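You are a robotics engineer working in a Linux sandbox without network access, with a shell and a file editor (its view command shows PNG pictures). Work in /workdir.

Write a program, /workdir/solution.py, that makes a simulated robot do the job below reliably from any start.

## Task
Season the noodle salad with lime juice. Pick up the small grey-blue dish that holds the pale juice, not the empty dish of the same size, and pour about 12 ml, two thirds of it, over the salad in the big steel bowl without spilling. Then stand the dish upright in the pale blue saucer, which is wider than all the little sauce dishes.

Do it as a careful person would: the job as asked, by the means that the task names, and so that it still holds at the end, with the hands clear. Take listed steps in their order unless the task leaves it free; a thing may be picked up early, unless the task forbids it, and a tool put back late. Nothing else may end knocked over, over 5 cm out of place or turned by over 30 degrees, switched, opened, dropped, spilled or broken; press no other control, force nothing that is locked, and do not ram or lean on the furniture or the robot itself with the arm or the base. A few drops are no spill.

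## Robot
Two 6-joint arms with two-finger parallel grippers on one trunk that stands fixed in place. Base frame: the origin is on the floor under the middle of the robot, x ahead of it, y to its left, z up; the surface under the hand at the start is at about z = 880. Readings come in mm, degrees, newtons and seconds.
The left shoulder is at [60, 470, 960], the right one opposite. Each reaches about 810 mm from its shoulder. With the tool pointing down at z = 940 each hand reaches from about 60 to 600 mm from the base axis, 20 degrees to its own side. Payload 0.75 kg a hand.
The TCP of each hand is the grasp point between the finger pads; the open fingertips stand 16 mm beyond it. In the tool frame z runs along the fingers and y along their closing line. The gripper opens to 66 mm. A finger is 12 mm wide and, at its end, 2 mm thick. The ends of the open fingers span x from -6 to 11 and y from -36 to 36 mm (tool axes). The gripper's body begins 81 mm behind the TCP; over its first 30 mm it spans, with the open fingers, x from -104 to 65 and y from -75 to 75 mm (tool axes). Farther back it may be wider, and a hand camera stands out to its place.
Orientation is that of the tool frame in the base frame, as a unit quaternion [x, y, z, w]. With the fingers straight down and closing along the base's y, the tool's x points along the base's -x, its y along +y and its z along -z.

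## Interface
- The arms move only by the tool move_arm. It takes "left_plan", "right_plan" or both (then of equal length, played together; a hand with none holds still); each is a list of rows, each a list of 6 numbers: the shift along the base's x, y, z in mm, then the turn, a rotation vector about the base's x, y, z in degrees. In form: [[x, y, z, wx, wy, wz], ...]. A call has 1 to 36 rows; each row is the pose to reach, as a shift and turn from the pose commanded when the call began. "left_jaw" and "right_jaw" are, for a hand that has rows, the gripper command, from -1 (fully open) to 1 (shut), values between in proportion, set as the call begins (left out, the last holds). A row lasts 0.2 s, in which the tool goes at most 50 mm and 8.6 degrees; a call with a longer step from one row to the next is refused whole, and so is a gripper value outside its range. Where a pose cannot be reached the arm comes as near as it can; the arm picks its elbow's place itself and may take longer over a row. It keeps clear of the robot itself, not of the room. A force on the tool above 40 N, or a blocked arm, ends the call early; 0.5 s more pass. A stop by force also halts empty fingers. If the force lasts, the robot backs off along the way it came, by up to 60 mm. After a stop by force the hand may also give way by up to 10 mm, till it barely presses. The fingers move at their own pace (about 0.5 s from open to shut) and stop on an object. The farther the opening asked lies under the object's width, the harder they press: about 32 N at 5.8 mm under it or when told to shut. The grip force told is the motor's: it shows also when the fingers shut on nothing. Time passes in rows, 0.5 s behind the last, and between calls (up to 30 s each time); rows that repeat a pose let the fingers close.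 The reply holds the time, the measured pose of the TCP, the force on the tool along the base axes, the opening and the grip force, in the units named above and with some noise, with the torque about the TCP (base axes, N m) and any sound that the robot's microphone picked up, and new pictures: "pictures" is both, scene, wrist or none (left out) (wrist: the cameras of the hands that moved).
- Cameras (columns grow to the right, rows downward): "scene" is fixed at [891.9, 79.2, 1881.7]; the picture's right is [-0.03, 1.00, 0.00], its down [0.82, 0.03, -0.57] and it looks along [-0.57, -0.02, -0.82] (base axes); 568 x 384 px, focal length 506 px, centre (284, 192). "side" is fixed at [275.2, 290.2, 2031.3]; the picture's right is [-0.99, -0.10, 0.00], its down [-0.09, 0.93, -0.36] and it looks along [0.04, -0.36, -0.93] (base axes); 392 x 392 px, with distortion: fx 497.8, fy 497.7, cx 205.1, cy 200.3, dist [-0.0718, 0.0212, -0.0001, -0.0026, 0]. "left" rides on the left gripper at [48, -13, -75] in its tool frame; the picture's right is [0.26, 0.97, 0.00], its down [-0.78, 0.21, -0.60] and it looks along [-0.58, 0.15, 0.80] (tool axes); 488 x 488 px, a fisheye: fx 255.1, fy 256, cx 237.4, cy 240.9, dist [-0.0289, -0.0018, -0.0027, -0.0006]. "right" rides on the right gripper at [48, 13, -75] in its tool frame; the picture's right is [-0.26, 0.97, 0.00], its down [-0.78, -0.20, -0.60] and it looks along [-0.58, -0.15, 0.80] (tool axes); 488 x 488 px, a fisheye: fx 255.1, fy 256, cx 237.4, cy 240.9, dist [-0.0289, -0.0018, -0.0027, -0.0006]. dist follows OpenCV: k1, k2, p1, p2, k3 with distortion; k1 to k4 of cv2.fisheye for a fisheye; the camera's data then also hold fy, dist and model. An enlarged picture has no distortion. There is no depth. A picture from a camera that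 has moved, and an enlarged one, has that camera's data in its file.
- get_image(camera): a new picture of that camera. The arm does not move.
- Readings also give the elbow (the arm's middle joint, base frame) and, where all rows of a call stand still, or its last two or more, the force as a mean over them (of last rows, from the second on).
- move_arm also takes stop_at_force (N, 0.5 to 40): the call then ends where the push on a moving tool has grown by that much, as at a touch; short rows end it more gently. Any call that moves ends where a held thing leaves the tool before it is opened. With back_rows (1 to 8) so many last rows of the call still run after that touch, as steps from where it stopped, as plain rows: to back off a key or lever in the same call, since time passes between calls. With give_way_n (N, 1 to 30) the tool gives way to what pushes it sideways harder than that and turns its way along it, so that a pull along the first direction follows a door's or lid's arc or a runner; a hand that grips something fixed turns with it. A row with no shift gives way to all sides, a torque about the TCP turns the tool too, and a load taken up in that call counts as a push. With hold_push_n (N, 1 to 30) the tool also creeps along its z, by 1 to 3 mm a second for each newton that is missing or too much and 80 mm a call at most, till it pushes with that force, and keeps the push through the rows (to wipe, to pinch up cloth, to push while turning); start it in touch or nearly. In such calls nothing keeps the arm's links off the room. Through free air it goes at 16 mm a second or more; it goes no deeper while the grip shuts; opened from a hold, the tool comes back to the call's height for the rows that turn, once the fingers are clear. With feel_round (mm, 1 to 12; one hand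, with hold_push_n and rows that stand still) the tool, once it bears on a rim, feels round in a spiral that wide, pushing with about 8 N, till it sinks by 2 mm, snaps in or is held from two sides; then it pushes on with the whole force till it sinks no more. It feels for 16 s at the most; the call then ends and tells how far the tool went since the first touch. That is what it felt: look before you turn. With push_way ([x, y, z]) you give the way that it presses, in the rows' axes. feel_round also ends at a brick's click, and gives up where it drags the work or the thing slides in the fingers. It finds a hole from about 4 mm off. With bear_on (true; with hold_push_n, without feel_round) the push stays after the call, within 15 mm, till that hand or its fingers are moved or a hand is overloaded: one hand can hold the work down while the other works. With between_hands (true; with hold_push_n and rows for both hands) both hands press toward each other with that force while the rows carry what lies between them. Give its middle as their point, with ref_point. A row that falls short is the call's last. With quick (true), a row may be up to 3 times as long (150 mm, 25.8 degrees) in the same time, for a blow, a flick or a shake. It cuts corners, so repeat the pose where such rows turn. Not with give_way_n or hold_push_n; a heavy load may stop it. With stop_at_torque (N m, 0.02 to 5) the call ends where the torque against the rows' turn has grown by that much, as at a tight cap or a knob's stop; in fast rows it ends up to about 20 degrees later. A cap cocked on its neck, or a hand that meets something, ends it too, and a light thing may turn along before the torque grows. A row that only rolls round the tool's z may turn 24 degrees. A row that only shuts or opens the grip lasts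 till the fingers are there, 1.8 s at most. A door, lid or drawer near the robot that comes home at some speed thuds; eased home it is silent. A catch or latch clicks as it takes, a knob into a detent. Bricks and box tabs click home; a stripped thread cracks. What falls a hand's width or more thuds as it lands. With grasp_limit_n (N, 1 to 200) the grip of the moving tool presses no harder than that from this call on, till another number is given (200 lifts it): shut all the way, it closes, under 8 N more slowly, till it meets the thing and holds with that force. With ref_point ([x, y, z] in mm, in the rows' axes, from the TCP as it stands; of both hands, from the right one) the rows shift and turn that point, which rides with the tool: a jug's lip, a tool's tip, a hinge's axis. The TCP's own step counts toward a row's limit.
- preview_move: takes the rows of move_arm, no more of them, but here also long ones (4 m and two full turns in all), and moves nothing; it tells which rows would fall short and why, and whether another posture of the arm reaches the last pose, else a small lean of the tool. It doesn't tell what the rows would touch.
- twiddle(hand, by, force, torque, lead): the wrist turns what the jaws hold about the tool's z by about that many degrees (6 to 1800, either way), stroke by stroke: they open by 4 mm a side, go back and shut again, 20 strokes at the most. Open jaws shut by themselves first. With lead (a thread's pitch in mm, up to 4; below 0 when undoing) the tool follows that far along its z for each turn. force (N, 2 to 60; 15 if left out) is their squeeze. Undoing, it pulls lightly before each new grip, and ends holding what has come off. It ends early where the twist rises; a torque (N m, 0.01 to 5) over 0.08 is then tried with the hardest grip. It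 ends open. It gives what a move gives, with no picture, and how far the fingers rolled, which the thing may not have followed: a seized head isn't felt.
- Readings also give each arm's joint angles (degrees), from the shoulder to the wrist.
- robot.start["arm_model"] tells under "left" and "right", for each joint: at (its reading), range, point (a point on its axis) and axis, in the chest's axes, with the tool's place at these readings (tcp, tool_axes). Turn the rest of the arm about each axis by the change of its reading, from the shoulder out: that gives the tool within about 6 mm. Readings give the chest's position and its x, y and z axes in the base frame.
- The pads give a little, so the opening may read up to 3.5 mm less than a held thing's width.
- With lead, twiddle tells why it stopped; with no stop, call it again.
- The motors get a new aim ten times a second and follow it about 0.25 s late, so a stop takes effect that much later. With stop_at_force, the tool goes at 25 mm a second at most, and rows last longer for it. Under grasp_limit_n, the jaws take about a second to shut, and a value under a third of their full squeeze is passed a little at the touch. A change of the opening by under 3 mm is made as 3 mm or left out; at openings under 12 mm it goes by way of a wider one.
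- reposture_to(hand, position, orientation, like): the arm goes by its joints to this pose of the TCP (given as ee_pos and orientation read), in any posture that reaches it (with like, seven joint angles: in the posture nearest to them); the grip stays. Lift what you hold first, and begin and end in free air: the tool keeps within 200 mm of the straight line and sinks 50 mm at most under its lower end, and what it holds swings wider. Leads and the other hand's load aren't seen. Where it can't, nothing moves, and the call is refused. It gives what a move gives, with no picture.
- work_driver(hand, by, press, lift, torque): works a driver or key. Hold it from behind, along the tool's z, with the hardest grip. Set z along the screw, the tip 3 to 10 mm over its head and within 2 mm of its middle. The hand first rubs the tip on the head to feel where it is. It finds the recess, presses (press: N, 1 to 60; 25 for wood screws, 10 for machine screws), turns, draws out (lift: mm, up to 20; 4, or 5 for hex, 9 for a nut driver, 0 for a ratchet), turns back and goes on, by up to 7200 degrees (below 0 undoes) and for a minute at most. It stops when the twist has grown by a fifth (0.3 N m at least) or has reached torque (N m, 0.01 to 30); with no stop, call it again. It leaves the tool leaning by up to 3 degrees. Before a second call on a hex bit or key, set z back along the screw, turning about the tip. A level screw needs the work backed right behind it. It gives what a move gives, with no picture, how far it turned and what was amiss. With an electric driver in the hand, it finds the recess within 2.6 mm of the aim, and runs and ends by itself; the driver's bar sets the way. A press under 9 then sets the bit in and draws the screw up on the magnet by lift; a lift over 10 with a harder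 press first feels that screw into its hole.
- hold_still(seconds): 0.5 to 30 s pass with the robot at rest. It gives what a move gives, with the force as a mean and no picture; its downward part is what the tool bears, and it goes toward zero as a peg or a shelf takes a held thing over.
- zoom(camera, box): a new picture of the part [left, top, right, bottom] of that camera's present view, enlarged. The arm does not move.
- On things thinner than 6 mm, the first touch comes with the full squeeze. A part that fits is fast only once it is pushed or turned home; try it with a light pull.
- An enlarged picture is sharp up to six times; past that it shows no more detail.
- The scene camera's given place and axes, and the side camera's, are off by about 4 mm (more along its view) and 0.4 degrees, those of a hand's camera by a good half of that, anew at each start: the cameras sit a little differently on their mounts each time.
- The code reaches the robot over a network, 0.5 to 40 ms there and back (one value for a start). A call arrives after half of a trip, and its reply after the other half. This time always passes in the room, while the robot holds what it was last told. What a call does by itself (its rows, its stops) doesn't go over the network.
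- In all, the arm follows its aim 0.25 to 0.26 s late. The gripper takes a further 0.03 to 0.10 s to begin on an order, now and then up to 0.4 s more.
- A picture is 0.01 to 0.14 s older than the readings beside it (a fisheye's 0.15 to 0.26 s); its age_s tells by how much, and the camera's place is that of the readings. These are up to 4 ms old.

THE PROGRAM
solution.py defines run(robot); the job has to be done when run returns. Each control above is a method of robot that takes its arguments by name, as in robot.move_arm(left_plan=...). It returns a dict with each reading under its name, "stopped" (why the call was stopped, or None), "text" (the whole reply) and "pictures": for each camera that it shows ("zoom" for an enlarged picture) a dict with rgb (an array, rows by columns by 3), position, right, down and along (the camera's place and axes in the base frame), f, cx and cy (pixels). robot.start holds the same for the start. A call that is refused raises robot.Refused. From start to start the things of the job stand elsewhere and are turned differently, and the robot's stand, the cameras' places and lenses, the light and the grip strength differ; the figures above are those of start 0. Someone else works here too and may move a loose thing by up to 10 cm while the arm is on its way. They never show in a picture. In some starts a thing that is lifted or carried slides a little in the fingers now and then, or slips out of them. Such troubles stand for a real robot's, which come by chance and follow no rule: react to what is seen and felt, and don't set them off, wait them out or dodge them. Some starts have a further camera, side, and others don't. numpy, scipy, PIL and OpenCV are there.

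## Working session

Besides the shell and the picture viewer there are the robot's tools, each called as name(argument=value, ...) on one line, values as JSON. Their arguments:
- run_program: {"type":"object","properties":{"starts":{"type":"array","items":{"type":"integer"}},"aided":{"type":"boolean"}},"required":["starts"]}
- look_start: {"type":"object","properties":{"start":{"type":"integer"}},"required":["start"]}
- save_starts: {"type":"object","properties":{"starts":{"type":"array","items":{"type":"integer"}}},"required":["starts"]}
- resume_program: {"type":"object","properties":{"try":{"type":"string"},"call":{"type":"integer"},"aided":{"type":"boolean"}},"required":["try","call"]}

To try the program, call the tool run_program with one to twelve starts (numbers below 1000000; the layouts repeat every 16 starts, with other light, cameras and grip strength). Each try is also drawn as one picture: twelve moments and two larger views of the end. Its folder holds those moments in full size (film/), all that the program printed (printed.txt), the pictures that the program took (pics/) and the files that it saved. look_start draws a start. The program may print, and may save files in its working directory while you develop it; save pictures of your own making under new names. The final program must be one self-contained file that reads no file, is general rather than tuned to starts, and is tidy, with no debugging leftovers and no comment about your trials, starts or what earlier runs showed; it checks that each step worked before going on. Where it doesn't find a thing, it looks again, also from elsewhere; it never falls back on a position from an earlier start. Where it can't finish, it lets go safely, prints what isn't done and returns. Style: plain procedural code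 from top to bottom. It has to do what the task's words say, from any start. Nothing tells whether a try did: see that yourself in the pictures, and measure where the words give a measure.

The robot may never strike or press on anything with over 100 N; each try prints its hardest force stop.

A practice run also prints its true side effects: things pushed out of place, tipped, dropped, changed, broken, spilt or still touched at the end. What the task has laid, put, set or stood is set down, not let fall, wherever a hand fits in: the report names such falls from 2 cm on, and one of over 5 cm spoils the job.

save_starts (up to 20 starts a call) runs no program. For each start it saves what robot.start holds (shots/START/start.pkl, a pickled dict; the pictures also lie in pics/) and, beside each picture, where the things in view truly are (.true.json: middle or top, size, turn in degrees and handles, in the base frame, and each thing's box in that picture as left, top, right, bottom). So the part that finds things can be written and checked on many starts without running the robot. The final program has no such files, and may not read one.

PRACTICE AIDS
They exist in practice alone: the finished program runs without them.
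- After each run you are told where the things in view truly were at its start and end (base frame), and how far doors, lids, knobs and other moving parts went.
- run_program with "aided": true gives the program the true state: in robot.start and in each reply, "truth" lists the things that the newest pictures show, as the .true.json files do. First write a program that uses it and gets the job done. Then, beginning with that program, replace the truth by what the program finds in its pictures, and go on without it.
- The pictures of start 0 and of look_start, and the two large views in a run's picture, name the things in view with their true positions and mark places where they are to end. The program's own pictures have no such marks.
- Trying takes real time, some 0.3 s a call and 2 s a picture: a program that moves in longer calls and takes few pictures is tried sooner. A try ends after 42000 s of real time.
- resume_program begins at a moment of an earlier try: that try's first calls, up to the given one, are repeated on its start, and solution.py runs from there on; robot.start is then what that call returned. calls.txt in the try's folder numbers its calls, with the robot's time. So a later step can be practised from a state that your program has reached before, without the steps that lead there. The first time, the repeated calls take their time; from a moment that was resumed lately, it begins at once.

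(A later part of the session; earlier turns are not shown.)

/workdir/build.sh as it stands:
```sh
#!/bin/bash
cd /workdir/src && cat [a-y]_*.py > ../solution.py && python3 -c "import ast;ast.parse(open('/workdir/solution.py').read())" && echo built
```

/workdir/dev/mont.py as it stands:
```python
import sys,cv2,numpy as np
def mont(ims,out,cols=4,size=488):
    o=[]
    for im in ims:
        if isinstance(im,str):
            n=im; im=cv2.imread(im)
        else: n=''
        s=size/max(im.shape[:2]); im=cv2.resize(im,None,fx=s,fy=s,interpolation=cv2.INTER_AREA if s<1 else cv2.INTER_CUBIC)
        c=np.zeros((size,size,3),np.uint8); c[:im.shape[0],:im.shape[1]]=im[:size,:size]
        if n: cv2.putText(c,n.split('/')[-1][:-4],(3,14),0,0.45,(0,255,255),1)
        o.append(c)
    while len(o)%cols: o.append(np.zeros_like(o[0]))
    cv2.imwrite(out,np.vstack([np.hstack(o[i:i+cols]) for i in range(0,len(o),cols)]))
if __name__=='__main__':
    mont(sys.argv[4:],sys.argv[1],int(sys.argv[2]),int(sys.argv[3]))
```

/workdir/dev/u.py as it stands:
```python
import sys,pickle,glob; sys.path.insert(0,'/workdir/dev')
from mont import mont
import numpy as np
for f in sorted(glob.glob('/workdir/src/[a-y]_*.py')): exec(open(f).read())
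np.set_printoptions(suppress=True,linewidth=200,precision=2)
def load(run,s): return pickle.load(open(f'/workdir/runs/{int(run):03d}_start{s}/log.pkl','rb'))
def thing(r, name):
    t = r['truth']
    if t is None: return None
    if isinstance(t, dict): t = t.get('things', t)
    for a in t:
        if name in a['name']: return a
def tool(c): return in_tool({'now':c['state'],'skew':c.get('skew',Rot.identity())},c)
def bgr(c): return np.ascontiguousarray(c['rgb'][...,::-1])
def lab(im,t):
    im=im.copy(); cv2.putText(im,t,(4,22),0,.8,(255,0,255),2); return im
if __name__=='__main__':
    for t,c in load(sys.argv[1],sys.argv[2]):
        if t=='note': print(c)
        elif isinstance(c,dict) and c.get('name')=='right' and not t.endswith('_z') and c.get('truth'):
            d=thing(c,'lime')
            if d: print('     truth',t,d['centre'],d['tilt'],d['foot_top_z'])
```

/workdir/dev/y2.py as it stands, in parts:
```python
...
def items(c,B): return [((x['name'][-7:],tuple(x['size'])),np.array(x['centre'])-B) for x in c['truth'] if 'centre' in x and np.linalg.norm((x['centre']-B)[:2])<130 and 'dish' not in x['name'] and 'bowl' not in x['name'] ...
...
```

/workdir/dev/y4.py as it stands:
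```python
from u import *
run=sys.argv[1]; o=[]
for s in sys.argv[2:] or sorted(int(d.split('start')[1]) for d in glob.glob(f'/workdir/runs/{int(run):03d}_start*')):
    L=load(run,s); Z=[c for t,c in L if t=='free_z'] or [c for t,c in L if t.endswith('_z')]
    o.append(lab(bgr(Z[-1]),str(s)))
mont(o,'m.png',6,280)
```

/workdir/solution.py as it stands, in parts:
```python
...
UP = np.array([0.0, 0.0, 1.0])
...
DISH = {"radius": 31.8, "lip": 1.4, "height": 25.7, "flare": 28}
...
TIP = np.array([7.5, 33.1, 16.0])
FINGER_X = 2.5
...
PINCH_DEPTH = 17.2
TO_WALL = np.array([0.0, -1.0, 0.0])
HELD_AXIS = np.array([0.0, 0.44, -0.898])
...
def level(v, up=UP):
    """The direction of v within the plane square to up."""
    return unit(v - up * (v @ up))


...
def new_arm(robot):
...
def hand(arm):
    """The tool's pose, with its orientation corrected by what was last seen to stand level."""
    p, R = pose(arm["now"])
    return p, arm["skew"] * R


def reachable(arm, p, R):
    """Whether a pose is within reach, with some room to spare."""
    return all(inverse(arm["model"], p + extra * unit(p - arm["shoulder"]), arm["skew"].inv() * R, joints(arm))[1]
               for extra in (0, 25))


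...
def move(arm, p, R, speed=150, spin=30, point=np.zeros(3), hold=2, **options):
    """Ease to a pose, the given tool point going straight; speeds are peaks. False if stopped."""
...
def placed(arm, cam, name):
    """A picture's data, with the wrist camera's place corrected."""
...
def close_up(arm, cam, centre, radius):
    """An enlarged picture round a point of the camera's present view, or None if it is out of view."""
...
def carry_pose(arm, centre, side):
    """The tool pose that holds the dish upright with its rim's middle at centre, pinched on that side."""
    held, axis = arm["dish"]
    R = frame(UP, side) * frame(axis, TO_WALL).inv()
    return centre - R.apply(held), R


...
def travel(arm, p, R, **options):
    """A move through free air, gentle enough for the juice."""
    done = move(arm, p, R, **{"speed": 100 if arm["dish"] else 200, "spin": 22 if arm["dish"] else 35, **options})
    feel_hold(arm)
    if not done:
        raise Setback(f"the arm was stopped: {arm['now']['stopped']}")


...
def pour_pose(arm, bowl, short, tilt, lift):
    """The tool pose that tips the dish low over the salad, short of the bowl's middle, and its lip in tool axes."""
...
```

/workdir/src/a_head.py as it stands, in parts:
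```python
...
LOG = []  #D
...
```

View /workdir/dev/m.png

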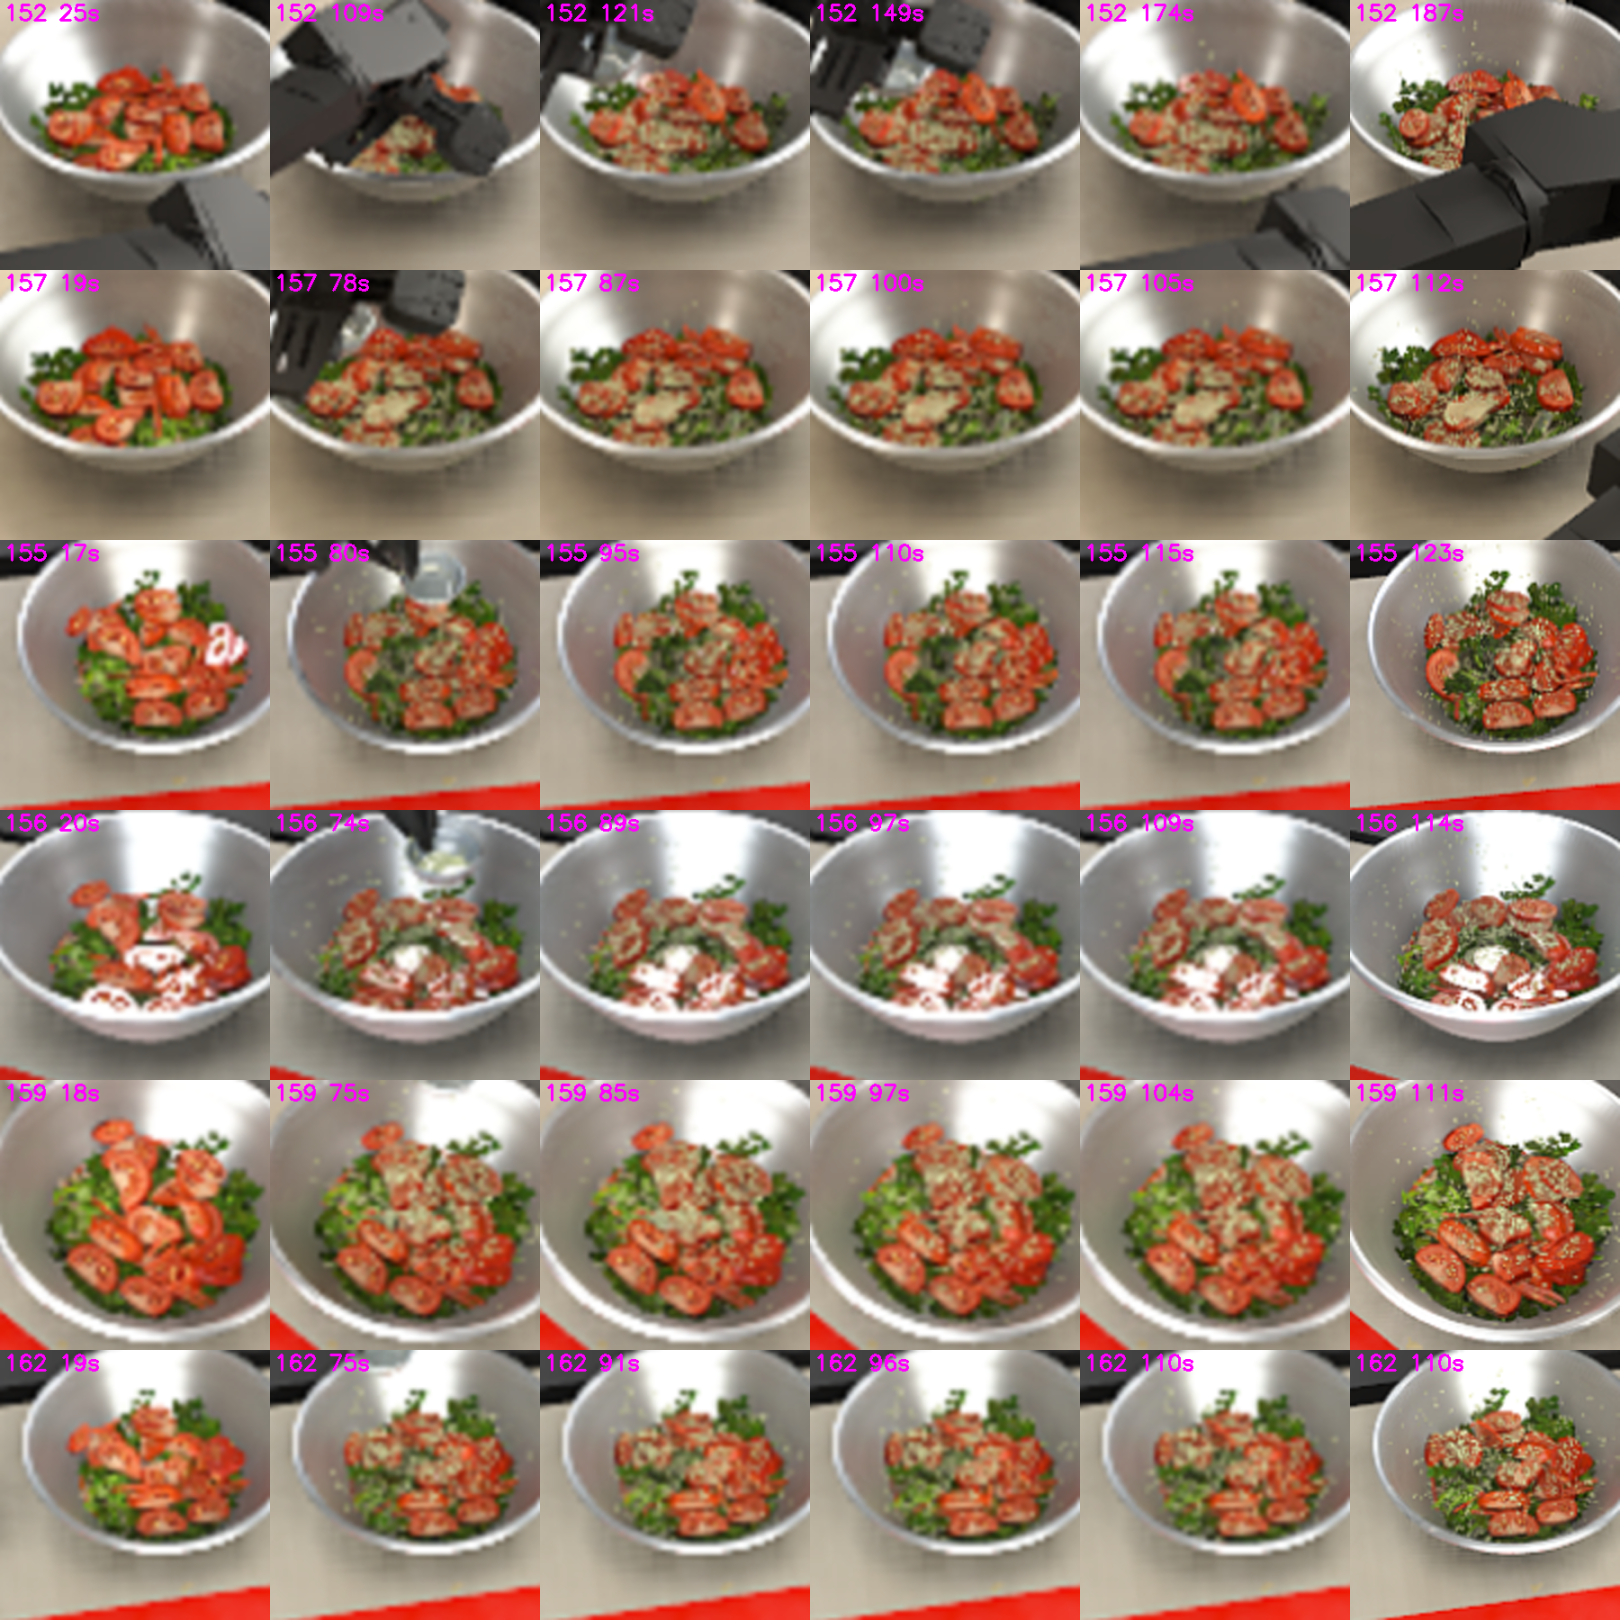

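```bash
cd /workdir
for d in runs/022_* runs/023_* runs/025_*; do s=${d##*start}; echo -n "$s(L$((s%16))):$(wc -l < $d/calls.txt) "; done; echo; cd dev; python3 - <<'E'
from u import *
import json
for s in range(16):
    f=glob.glob(f'/workdir/shots/{s}/pics/*scene.true.json')
    if not f: f=glob.glob(f'/workdir/shots/{s}/**/*.true.json',recursive=True)
    if not f: print(s,'none',glob.glob(f'/workdir/shots/{s}/*')); continue
    T=json.load(open(f[0])); T=T.get('things',T) if isinstance(T,dict) else T
    st=pickle.load(open(f'/workdir/shots/{s}/start.pkl','rb'))
    class R: start=st
    arm=new_arm(R); wall=np.array([FINGER_X,-1.5,TIP[2]-PINCH_DEPTH]); arm['dish']=wall-DISH['radius']*level(TO_WALL,HELD_AXIS),HELD_AXIS
    b=[t for t in T if 'steel salad' in t['name']][0]['centre']; d=[t for t in T if 'lime juice' in t['name']]
    bowl=np.r_[b[:2],976.]
    print(s,d[0]['centre'] if d else None,b,next(sh for sh in range(-40,100,5) if all(reachable(arm,*pour_pose(arm,bowl,sh,*g)[:2]) for g in [(0,25),(13,0),(38,0)])),level(arm['shoulder']-bowl))
E
```

```text
115(L3):93 116(L4):93 117(L5):254 118(L6):93 119(L7):93 120(L8):96 121(L9):93 122(L10):96 123(L11):96 124(L12):94 125(L13):93 126(L14):94 127(L15):96 128(L0):155 129(L1):92 130(L2):95 131(L3):92 132(L4):93 133(L5):93 134(L6):93 135(L7):91 136(L8):93 137(L9):95 138(L10):93 151(L7):133 152(L8):162 153(L9):99 154(L10):94 155(L11):97 156(L12):95 157(L13):92 158(L14):95 159(L15):94 160(L0):92 161(L1):141 162(L2):93 
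0 [340.0, -212.0, 893.0] [360.0, 20.0, 929.0] -40 [-0.52 -0.85  0.  ]
1 [329.0, -220.0, 893.0] [360.0, 170.0, 929.0] 50 [-0.42 -0.91  0.  ]
2 [396.0, -143.0, 893.0] [410.0, 70.0, 929.0] -10 [-0.54 -0.84  0.  ]
3 [419.0, -222.0, 893.0] [360.0, 20.0, 929.0] -40 [-0.52 -0.85  0.  ]
4 [351.0, -346.0, 893.0] [360.0, 20.0, 929.0] -40 [-0.52 -0.85  0.  ]
5 [335.0, -281.0, 893.0] [360.0, 20.0, 929.0] -40 [-0.52 -0.85  0.  ]
6 [321.0, -335.0, 893.0] [360.0, 20.0, 929.0] -40 [-0.52 -0.85  0.  ]
7 [300.0, -156.0, 893.0] [360.0, 70.0, 929.0] -40 [-0.49 -0.87  0.  ]
8 [394.0, -148.0, 893.0] [360.0, 70.0, 929.0] -40 [-0.49 -0.87  0.  ]
9 [422.0, -161.0, 893.0] [360.0, 120.0, 929.0] 5 [-0.45 -0.89  0.  ]
10 [286.0, -82.0, 893.0] [360.0, 120.0, 929.0] 5 [-0.45 -0.89  0.  ]
11 [482.0, -290.0, 893.0] [410.0, 20.0, 929.0] -40 [-0.58 -0.81  0.  ]
12 [464.0, -142.0, 893.0] [410.0, 70.0, 929.0] -10 [-0.54 -0.84  0.  ]
13 [432.0, -116.0, 893.0] [360.0, 120.0, 929.0] 5 [-0.45 -0.89  0.  ]
14 [405.0, -246.0, 893.0] [410.0, 70.0, 929.0] -10 [-0.54 -0.84  0.  ]
15 [327.0, -129.0, 893.0] [410.0, 70.0, 929.0] -10 [-0.54 -0.84  0.  ]
```

```bash
cd /workdir && cat > src/z_y1.py <<'E'


LAYOUTS = [(340,-212),(329,-220),(396,-143),(419,-222),(351,-346),(335,-281),(321,-335),(300,-156),(394,-148),(422,-161),(286,-82),(482,-290),(464,-142),(432,-116),(405,-246),(327,-129)]
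V = {}
def keep(tag, data):
    if tag != "trace":
        LOG.append((tag, {k: v for k, v in data.items() if k not in ("rgb", "pictures", "tints")} if isinstance(data, dict) else data))
    return data

_pour_pose = pour_pose
def pour_pose(arm, bowl, short, tilt, lift):
    way = np.cross(UP, level(arm["shoulder"] - bowl))
    return _pour_pose(arm, bowl + (V["way"] + 10) * way * (lift < 60), short, tilt, lift)

def shortfall(arm, bowl, stages):
    return next((short for short in range(V["short"], 200, 10)
                 if all(reachable(arm, *pour_pose(arm, bowl, short, *stage)[:2]) for stage in stages)), 200)

_tip_dish = tip_dish
def tip_dish(arm, *a):
    out = _tip_dish(arm, *a)
    keep("step", {"truth": arm["robot"].get_image(camera="scene")["truth"], "args": a[1:], "t": arm["now"]["time_s"]})
    return out

_job = job
def job(robot, arm):
    _job(robot, arm)
    bowl = arm["last seen"]["salad bowl"]
    wall = np.array([FINGER_X, -1.5, TIP[2] - PINCH_DEPTH])
    fake = dict(arm, dish=(wall - DISH["radius"] * level(TO_WALL, HELD_AXIS), HELD_AXIS))
    R = carry_pose(fake, bowl, level(arm["shoulder"] - bowl))[1]
    move(arm, hand(arm)[0] + 30 * UP, hand(arm)[1], right_jaw=-1)
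    for off in ((60, -70), (55, 10), (10, 50), (-50, 40), (-10, -15), (-75, -20), (-30, -80)):
        p = bowl + np.r_[off, 55]
        for k in range(8):
            if reachable(arm, p, R):
                break
            p = p + 10 * level(arm["shoulder"] - bowl)
        else:
            continue
        travel(arm, p, R)
        keep("post", {"truth": robot.get_image(camera="scene")["truth"]})
        r = robot.get_image(camera="right")
        keep("post", {"truth": r["truth"]})
        if off == (60, -70):
            near = close_up(arm, placed(arm, r["pictures"]["right"], "right"), bowl - 60 * UP, 110)
            if near is not None:
                cv2.imwrite("top.png", near["rgb"][..., ::-1])

_run = run
def run(robot):
    c = next(t for t in robot.start["truth"] if "lime" in t["name"] and "dish" in t["name"])["centre"]
    layout = int(np.argmin(np.linalg.norm(np.array(LAYOUTS) - c[:2], axis=1)))
    V.update(next(v for v in VARIANTS if layout in v["layouts"]))
    print("variant", V["name"])
    _run(robot)
E
cat > /tmp/v.py <<'E'
VARIANTS = [dict(name="base", short=30, way=-10, layouts=(9, 3, 12)),
            dict(name="back", short=27, way=-38, layouts=(10, 4, 14)),
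            dict(name="left", short=0, way=-33, layouts=(5, 7, 0)),
            dict(name="near", short=58, way=-12, layouts=(13, 6, 8))]
E
./build.sh && cat src/z_y1.py /tmp/v.py >> solution.py && python3 -m py_compile solution.py && cd dev && python3 - <<'E'
import pickle,sys,numpy as np
sys.path.insert(0,'/workdir')
import solution as S
for s in (10,4,14,5,7,0,13,6,8):
    st=pickle.load(open(f'/workdir/shots/{s}/start.pkl','rb'))
    class R: start=st
    arm=S.new_arm(R); wall=np.array([S.FINGER_X,-1.5,S.TIP[2]-S.PINCH_DEPTH]); arm['dish']=wall-31.8*S.level(S.TO_WALL,S.HELD_AXIS),S.HELD_AXIS
    S.V.update(next(v for v in S.VARIANTS if s in v['layouts']))
    b={10:(360,120),13:(360,120),14:(410,70),7:(360,70),8:(360,70)}.get(s,(360,20)); bowl=np.r_[b,976.]
    sh=S.shortfall(arm,bowl,[(0,25),(13,0),(38,0)])
    out=[]
    for tilt,lift in ((0,20),(12,5),(35,0)):
        p,Rr,lip=S.pour_pose(arm,bowl,sh,tilt,lift)
        pts=p+Rr.apply([[x,y,-81] for x in(-35,35) for y in(-75,75)]+[[-104,0,-81],[65,0,-81],[60,30,-60]])-bowl
        out.append(min(np.hypot(np.hypot(pts[:,0],pts[:,1])-137,pts[:,2])).round())
    print(s,S.V['name'],sh,(p+Rr.apply(lip)-bowl).round(),out)
E
cat t30.py | head -30
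```

```text
built
10 back 27 [-45.  -8. -12.] [np.float64(63.0), np.float64(45.0), np.float64(25.0)]
4 back 27 [-46.  -4. -12.] [np.float64(63.0), np.float64(45.0), np.float64(26.0)]
14 back 27 [-46.  -3. -12.] [np.float64(63.0), np.float64(45.0), np.float64(26.0)]
5 left 0 [-28.  17. -12.] [np.float64(58.0), np.float64(39.0), np.float64(18.0)]
7 left 0 [-29.  16. -12.] [np.float64(58.0), np.float64(38.0), np.float64(18.0)]
0 left 0 [-28.  17. -12.] [np.float64(58.0), np.float64(39.0), np.float64(18.0)]
13 near 58 [-37. -46. -12.] [np.float64(79.0), np.float64(57.0), np.float64(17.0)]
6 near 58 [-40. -43. -12.] [np.float64(79.0), np.float64(57.0), np.float64(17.0)]
8 near 58 [-39. -45. -12.] [np.float64(79.0), np.float64(57.0), np.float64(17.0)]
from u import *
import re
g=np.linspace(0,1,9)
box=np.array([[-63-40*a,-21+42*b,-121+18*a] for a in g for b in g])
rail=np.array([[x,-75+150*b,-81] for x in (-35,35) for b in np.linspace(0,1,31)])
FL={(14,22),(19,82),(19,91),(20,91),(20,81),(21,105),(22,118)}
rows=[]
for run in range(14,23):
    for d in sorted(glob.glob(f'/workdir/runs/{run:03d}_start*')):
        s=int(d.split('start')[1]); L=load(run,s); m=[1e9]*2; low=1e9; tl=0; fing=1e9
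        for i,(t,c) in enumerate(L):
            if t!='tip': continue
            n=next((x for tt,x in L[i:i+6] if tt=='note' and x.startswith('  bowl')),None)
            if n is None: continue
            v=[float(a) for a in re.findall(r'-?[\d.]+',n)]; B=np.array(v[:3])
            if v[4]<.3 or v[3]>5.5: continue
            p,R=pose(c['state']); R=c['skew']*R
            for k,P in enumerate((box,rail)):
                W=p+R.apply(P)-B; m[k]=min(m[k],np.hypot(np.hypot(W[:,0],W[:,1])-137,W[:,2]).min()-2)
            C,nn=c['dish']; F=p+R.apply(C-25.7*nn+21*spokes(nn))-B; low=min(low,F[:,2].min()); tl=max(tl,angle(R.apply(nn),UP))
        if m[0]<1e8: rows.append((run,s,*m,low,tl,(run,s) in FL))
for run in range(14,23):
    print(run,' '.join(f"{'**' if r[-1] else ''}{r[1]}:{r[2]:.0f}/{r[3]:.0f}/{r[4]:.0f}" for r in rows if r[0]==run))
```

```bash
cd /workdir/dev && cat > y5.py <<'E'
import pickle,sys,numpy as np
sys.path.insert(0,'/workdir')
import solution as S
g=np.linspace(0,1,9)
box=np.array([[-63-40*a,-21+42*b,-121+18*a] for a in g for b in g])
rail=np.array([[x,-75+150*b,-81] for x in (-35,35) for b in np.linspace(0,1,31)])
st=pickle.load(open(f'/workdir/shots/0/start.pkl','rb'))
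class R: start=st
for v in S.VARIANTS:
    arm=S.new_arm(R); wall=np.array([S.FINGER_X,-1.5,S.TIP[2]-20]); arm['dish']=wall-31.8*S.level(S.TO_WALL,S.HELD_AXIS),S.HELD_AXIS
    S.V.update(v); bowl=np.r_[360,20,976.]; out=[]
    for tilt,lift in ((0,20),(12,5),(25,0),(35,0)):
        p,Rr,lip=S.pour_pose(arm,bowl,v['short'],tilt,lift)
        out.append([int(np.hypot(np.hypot(W[:,0],W[:,1])-137,W[:,2]).min()-2) for W in (p+Rr.apply(P)-bowl for P in (box,rail))])
    print(v['name'],out)
E
python3 y5.py
```

```text
base [[97, 58], [62, 41], [35, 29], [18, 21]]
back [[97, 58], [62, 39], [31, 27], [9, 19]]
left [[103, 53], [68, 34], [38, 21], [20, 14]]
near [[100, 71], [69, 53], [46, 40], [30, 32]]
```

```bash
cd /workdir && sed -i 's/short=27, way=-38/short=32, way=-34/' /tmp/v.py && ./build.sh && cat src/z_y1.py /tmp/v.py >> solution.py && cd dev && python3 y5.py && cat > y4.py <<'E'
from u import *
import os
P=pickle.load(open('salad2.pkl','rb'))
def items(c,B): return [((x['name'][-7:],tuple(x['size'])),np.array(x['centre'])-B) for x in c['truth'] if 'centre' in x and np.linalg.norm((x['centre']-B)[:2])<230 and 'dish' not in x['name'] and 'bowl' not in x['name']]
def moved(c,B): return {k:min(np.linalg.norm(p-q) for q in P[k]) for k,p in items(c,B) if k in P}
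rows=[];o=[]
for run in map(int,sys.argv[1:]):
  for d in sorted(glob.glob(f'/workdir/runs/{run:03d}_start*')):
    s=int(d.split('start')[1]); L=load(run,s); pr=open(d+'/printed.txt').read(); v=pr.split()[1]
    B=np.array(thing(L[0][1],'steel')['centre'])*[1,1,0]; D={}; W={}; tl=[]
    for t,c in L:
        if t=='post': D.update(moved(c,B))
        if t in('tip','step'): W.update(moved(c,B))
        if t=='step': tl.append(f"{c['args'][1]:.0f}:{sum(x for x in W.values() if x>3):.0f}")
    N=[c for t,c in L if t=='note']
    top=sorted(D.items(),key=lambda a:-a[1])[:4]
    rows.append((v,s,f"n{len(D)} sum {sum(D.values()):4.0f} >25:{sum(x>25 for x in D.values())} >50:{sum(x>50 for x in D.values())} "+' '.join(f"{x:.0f}{k[0].split()[-1][0]}({P[k][0][0]:.0f},{P[k][0][1]:.0f})" for k,x in top),' '.join(tl[2:]),*[l[13:16] for l in pr.splitlines() if 'Poured' in l]))
    if os.path.exists(d+'/top.png'): o.append((v,s,lab(cv2.imread(d+'/top.png'),f'{s} {v}')))
for r in sorted(rows): print(*r)
mont([x[2] for x in sorted(o,key=lambda x:x[:2])][:24],'m.png',4 if len(o)<13 else 6,400 if len(o)<13 else 290)
E
```

```text
built
base [[97, 58], [62, 41], [35, 29], [18, 21]]
back [[97, 60], [62, 42], [31, 29], [11, 21]]
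left [[103, 53], [68, 34], [38, 21], [20, 14]]
near [[100, 71], [69, 53], [46, 40], [30, 32]]
```

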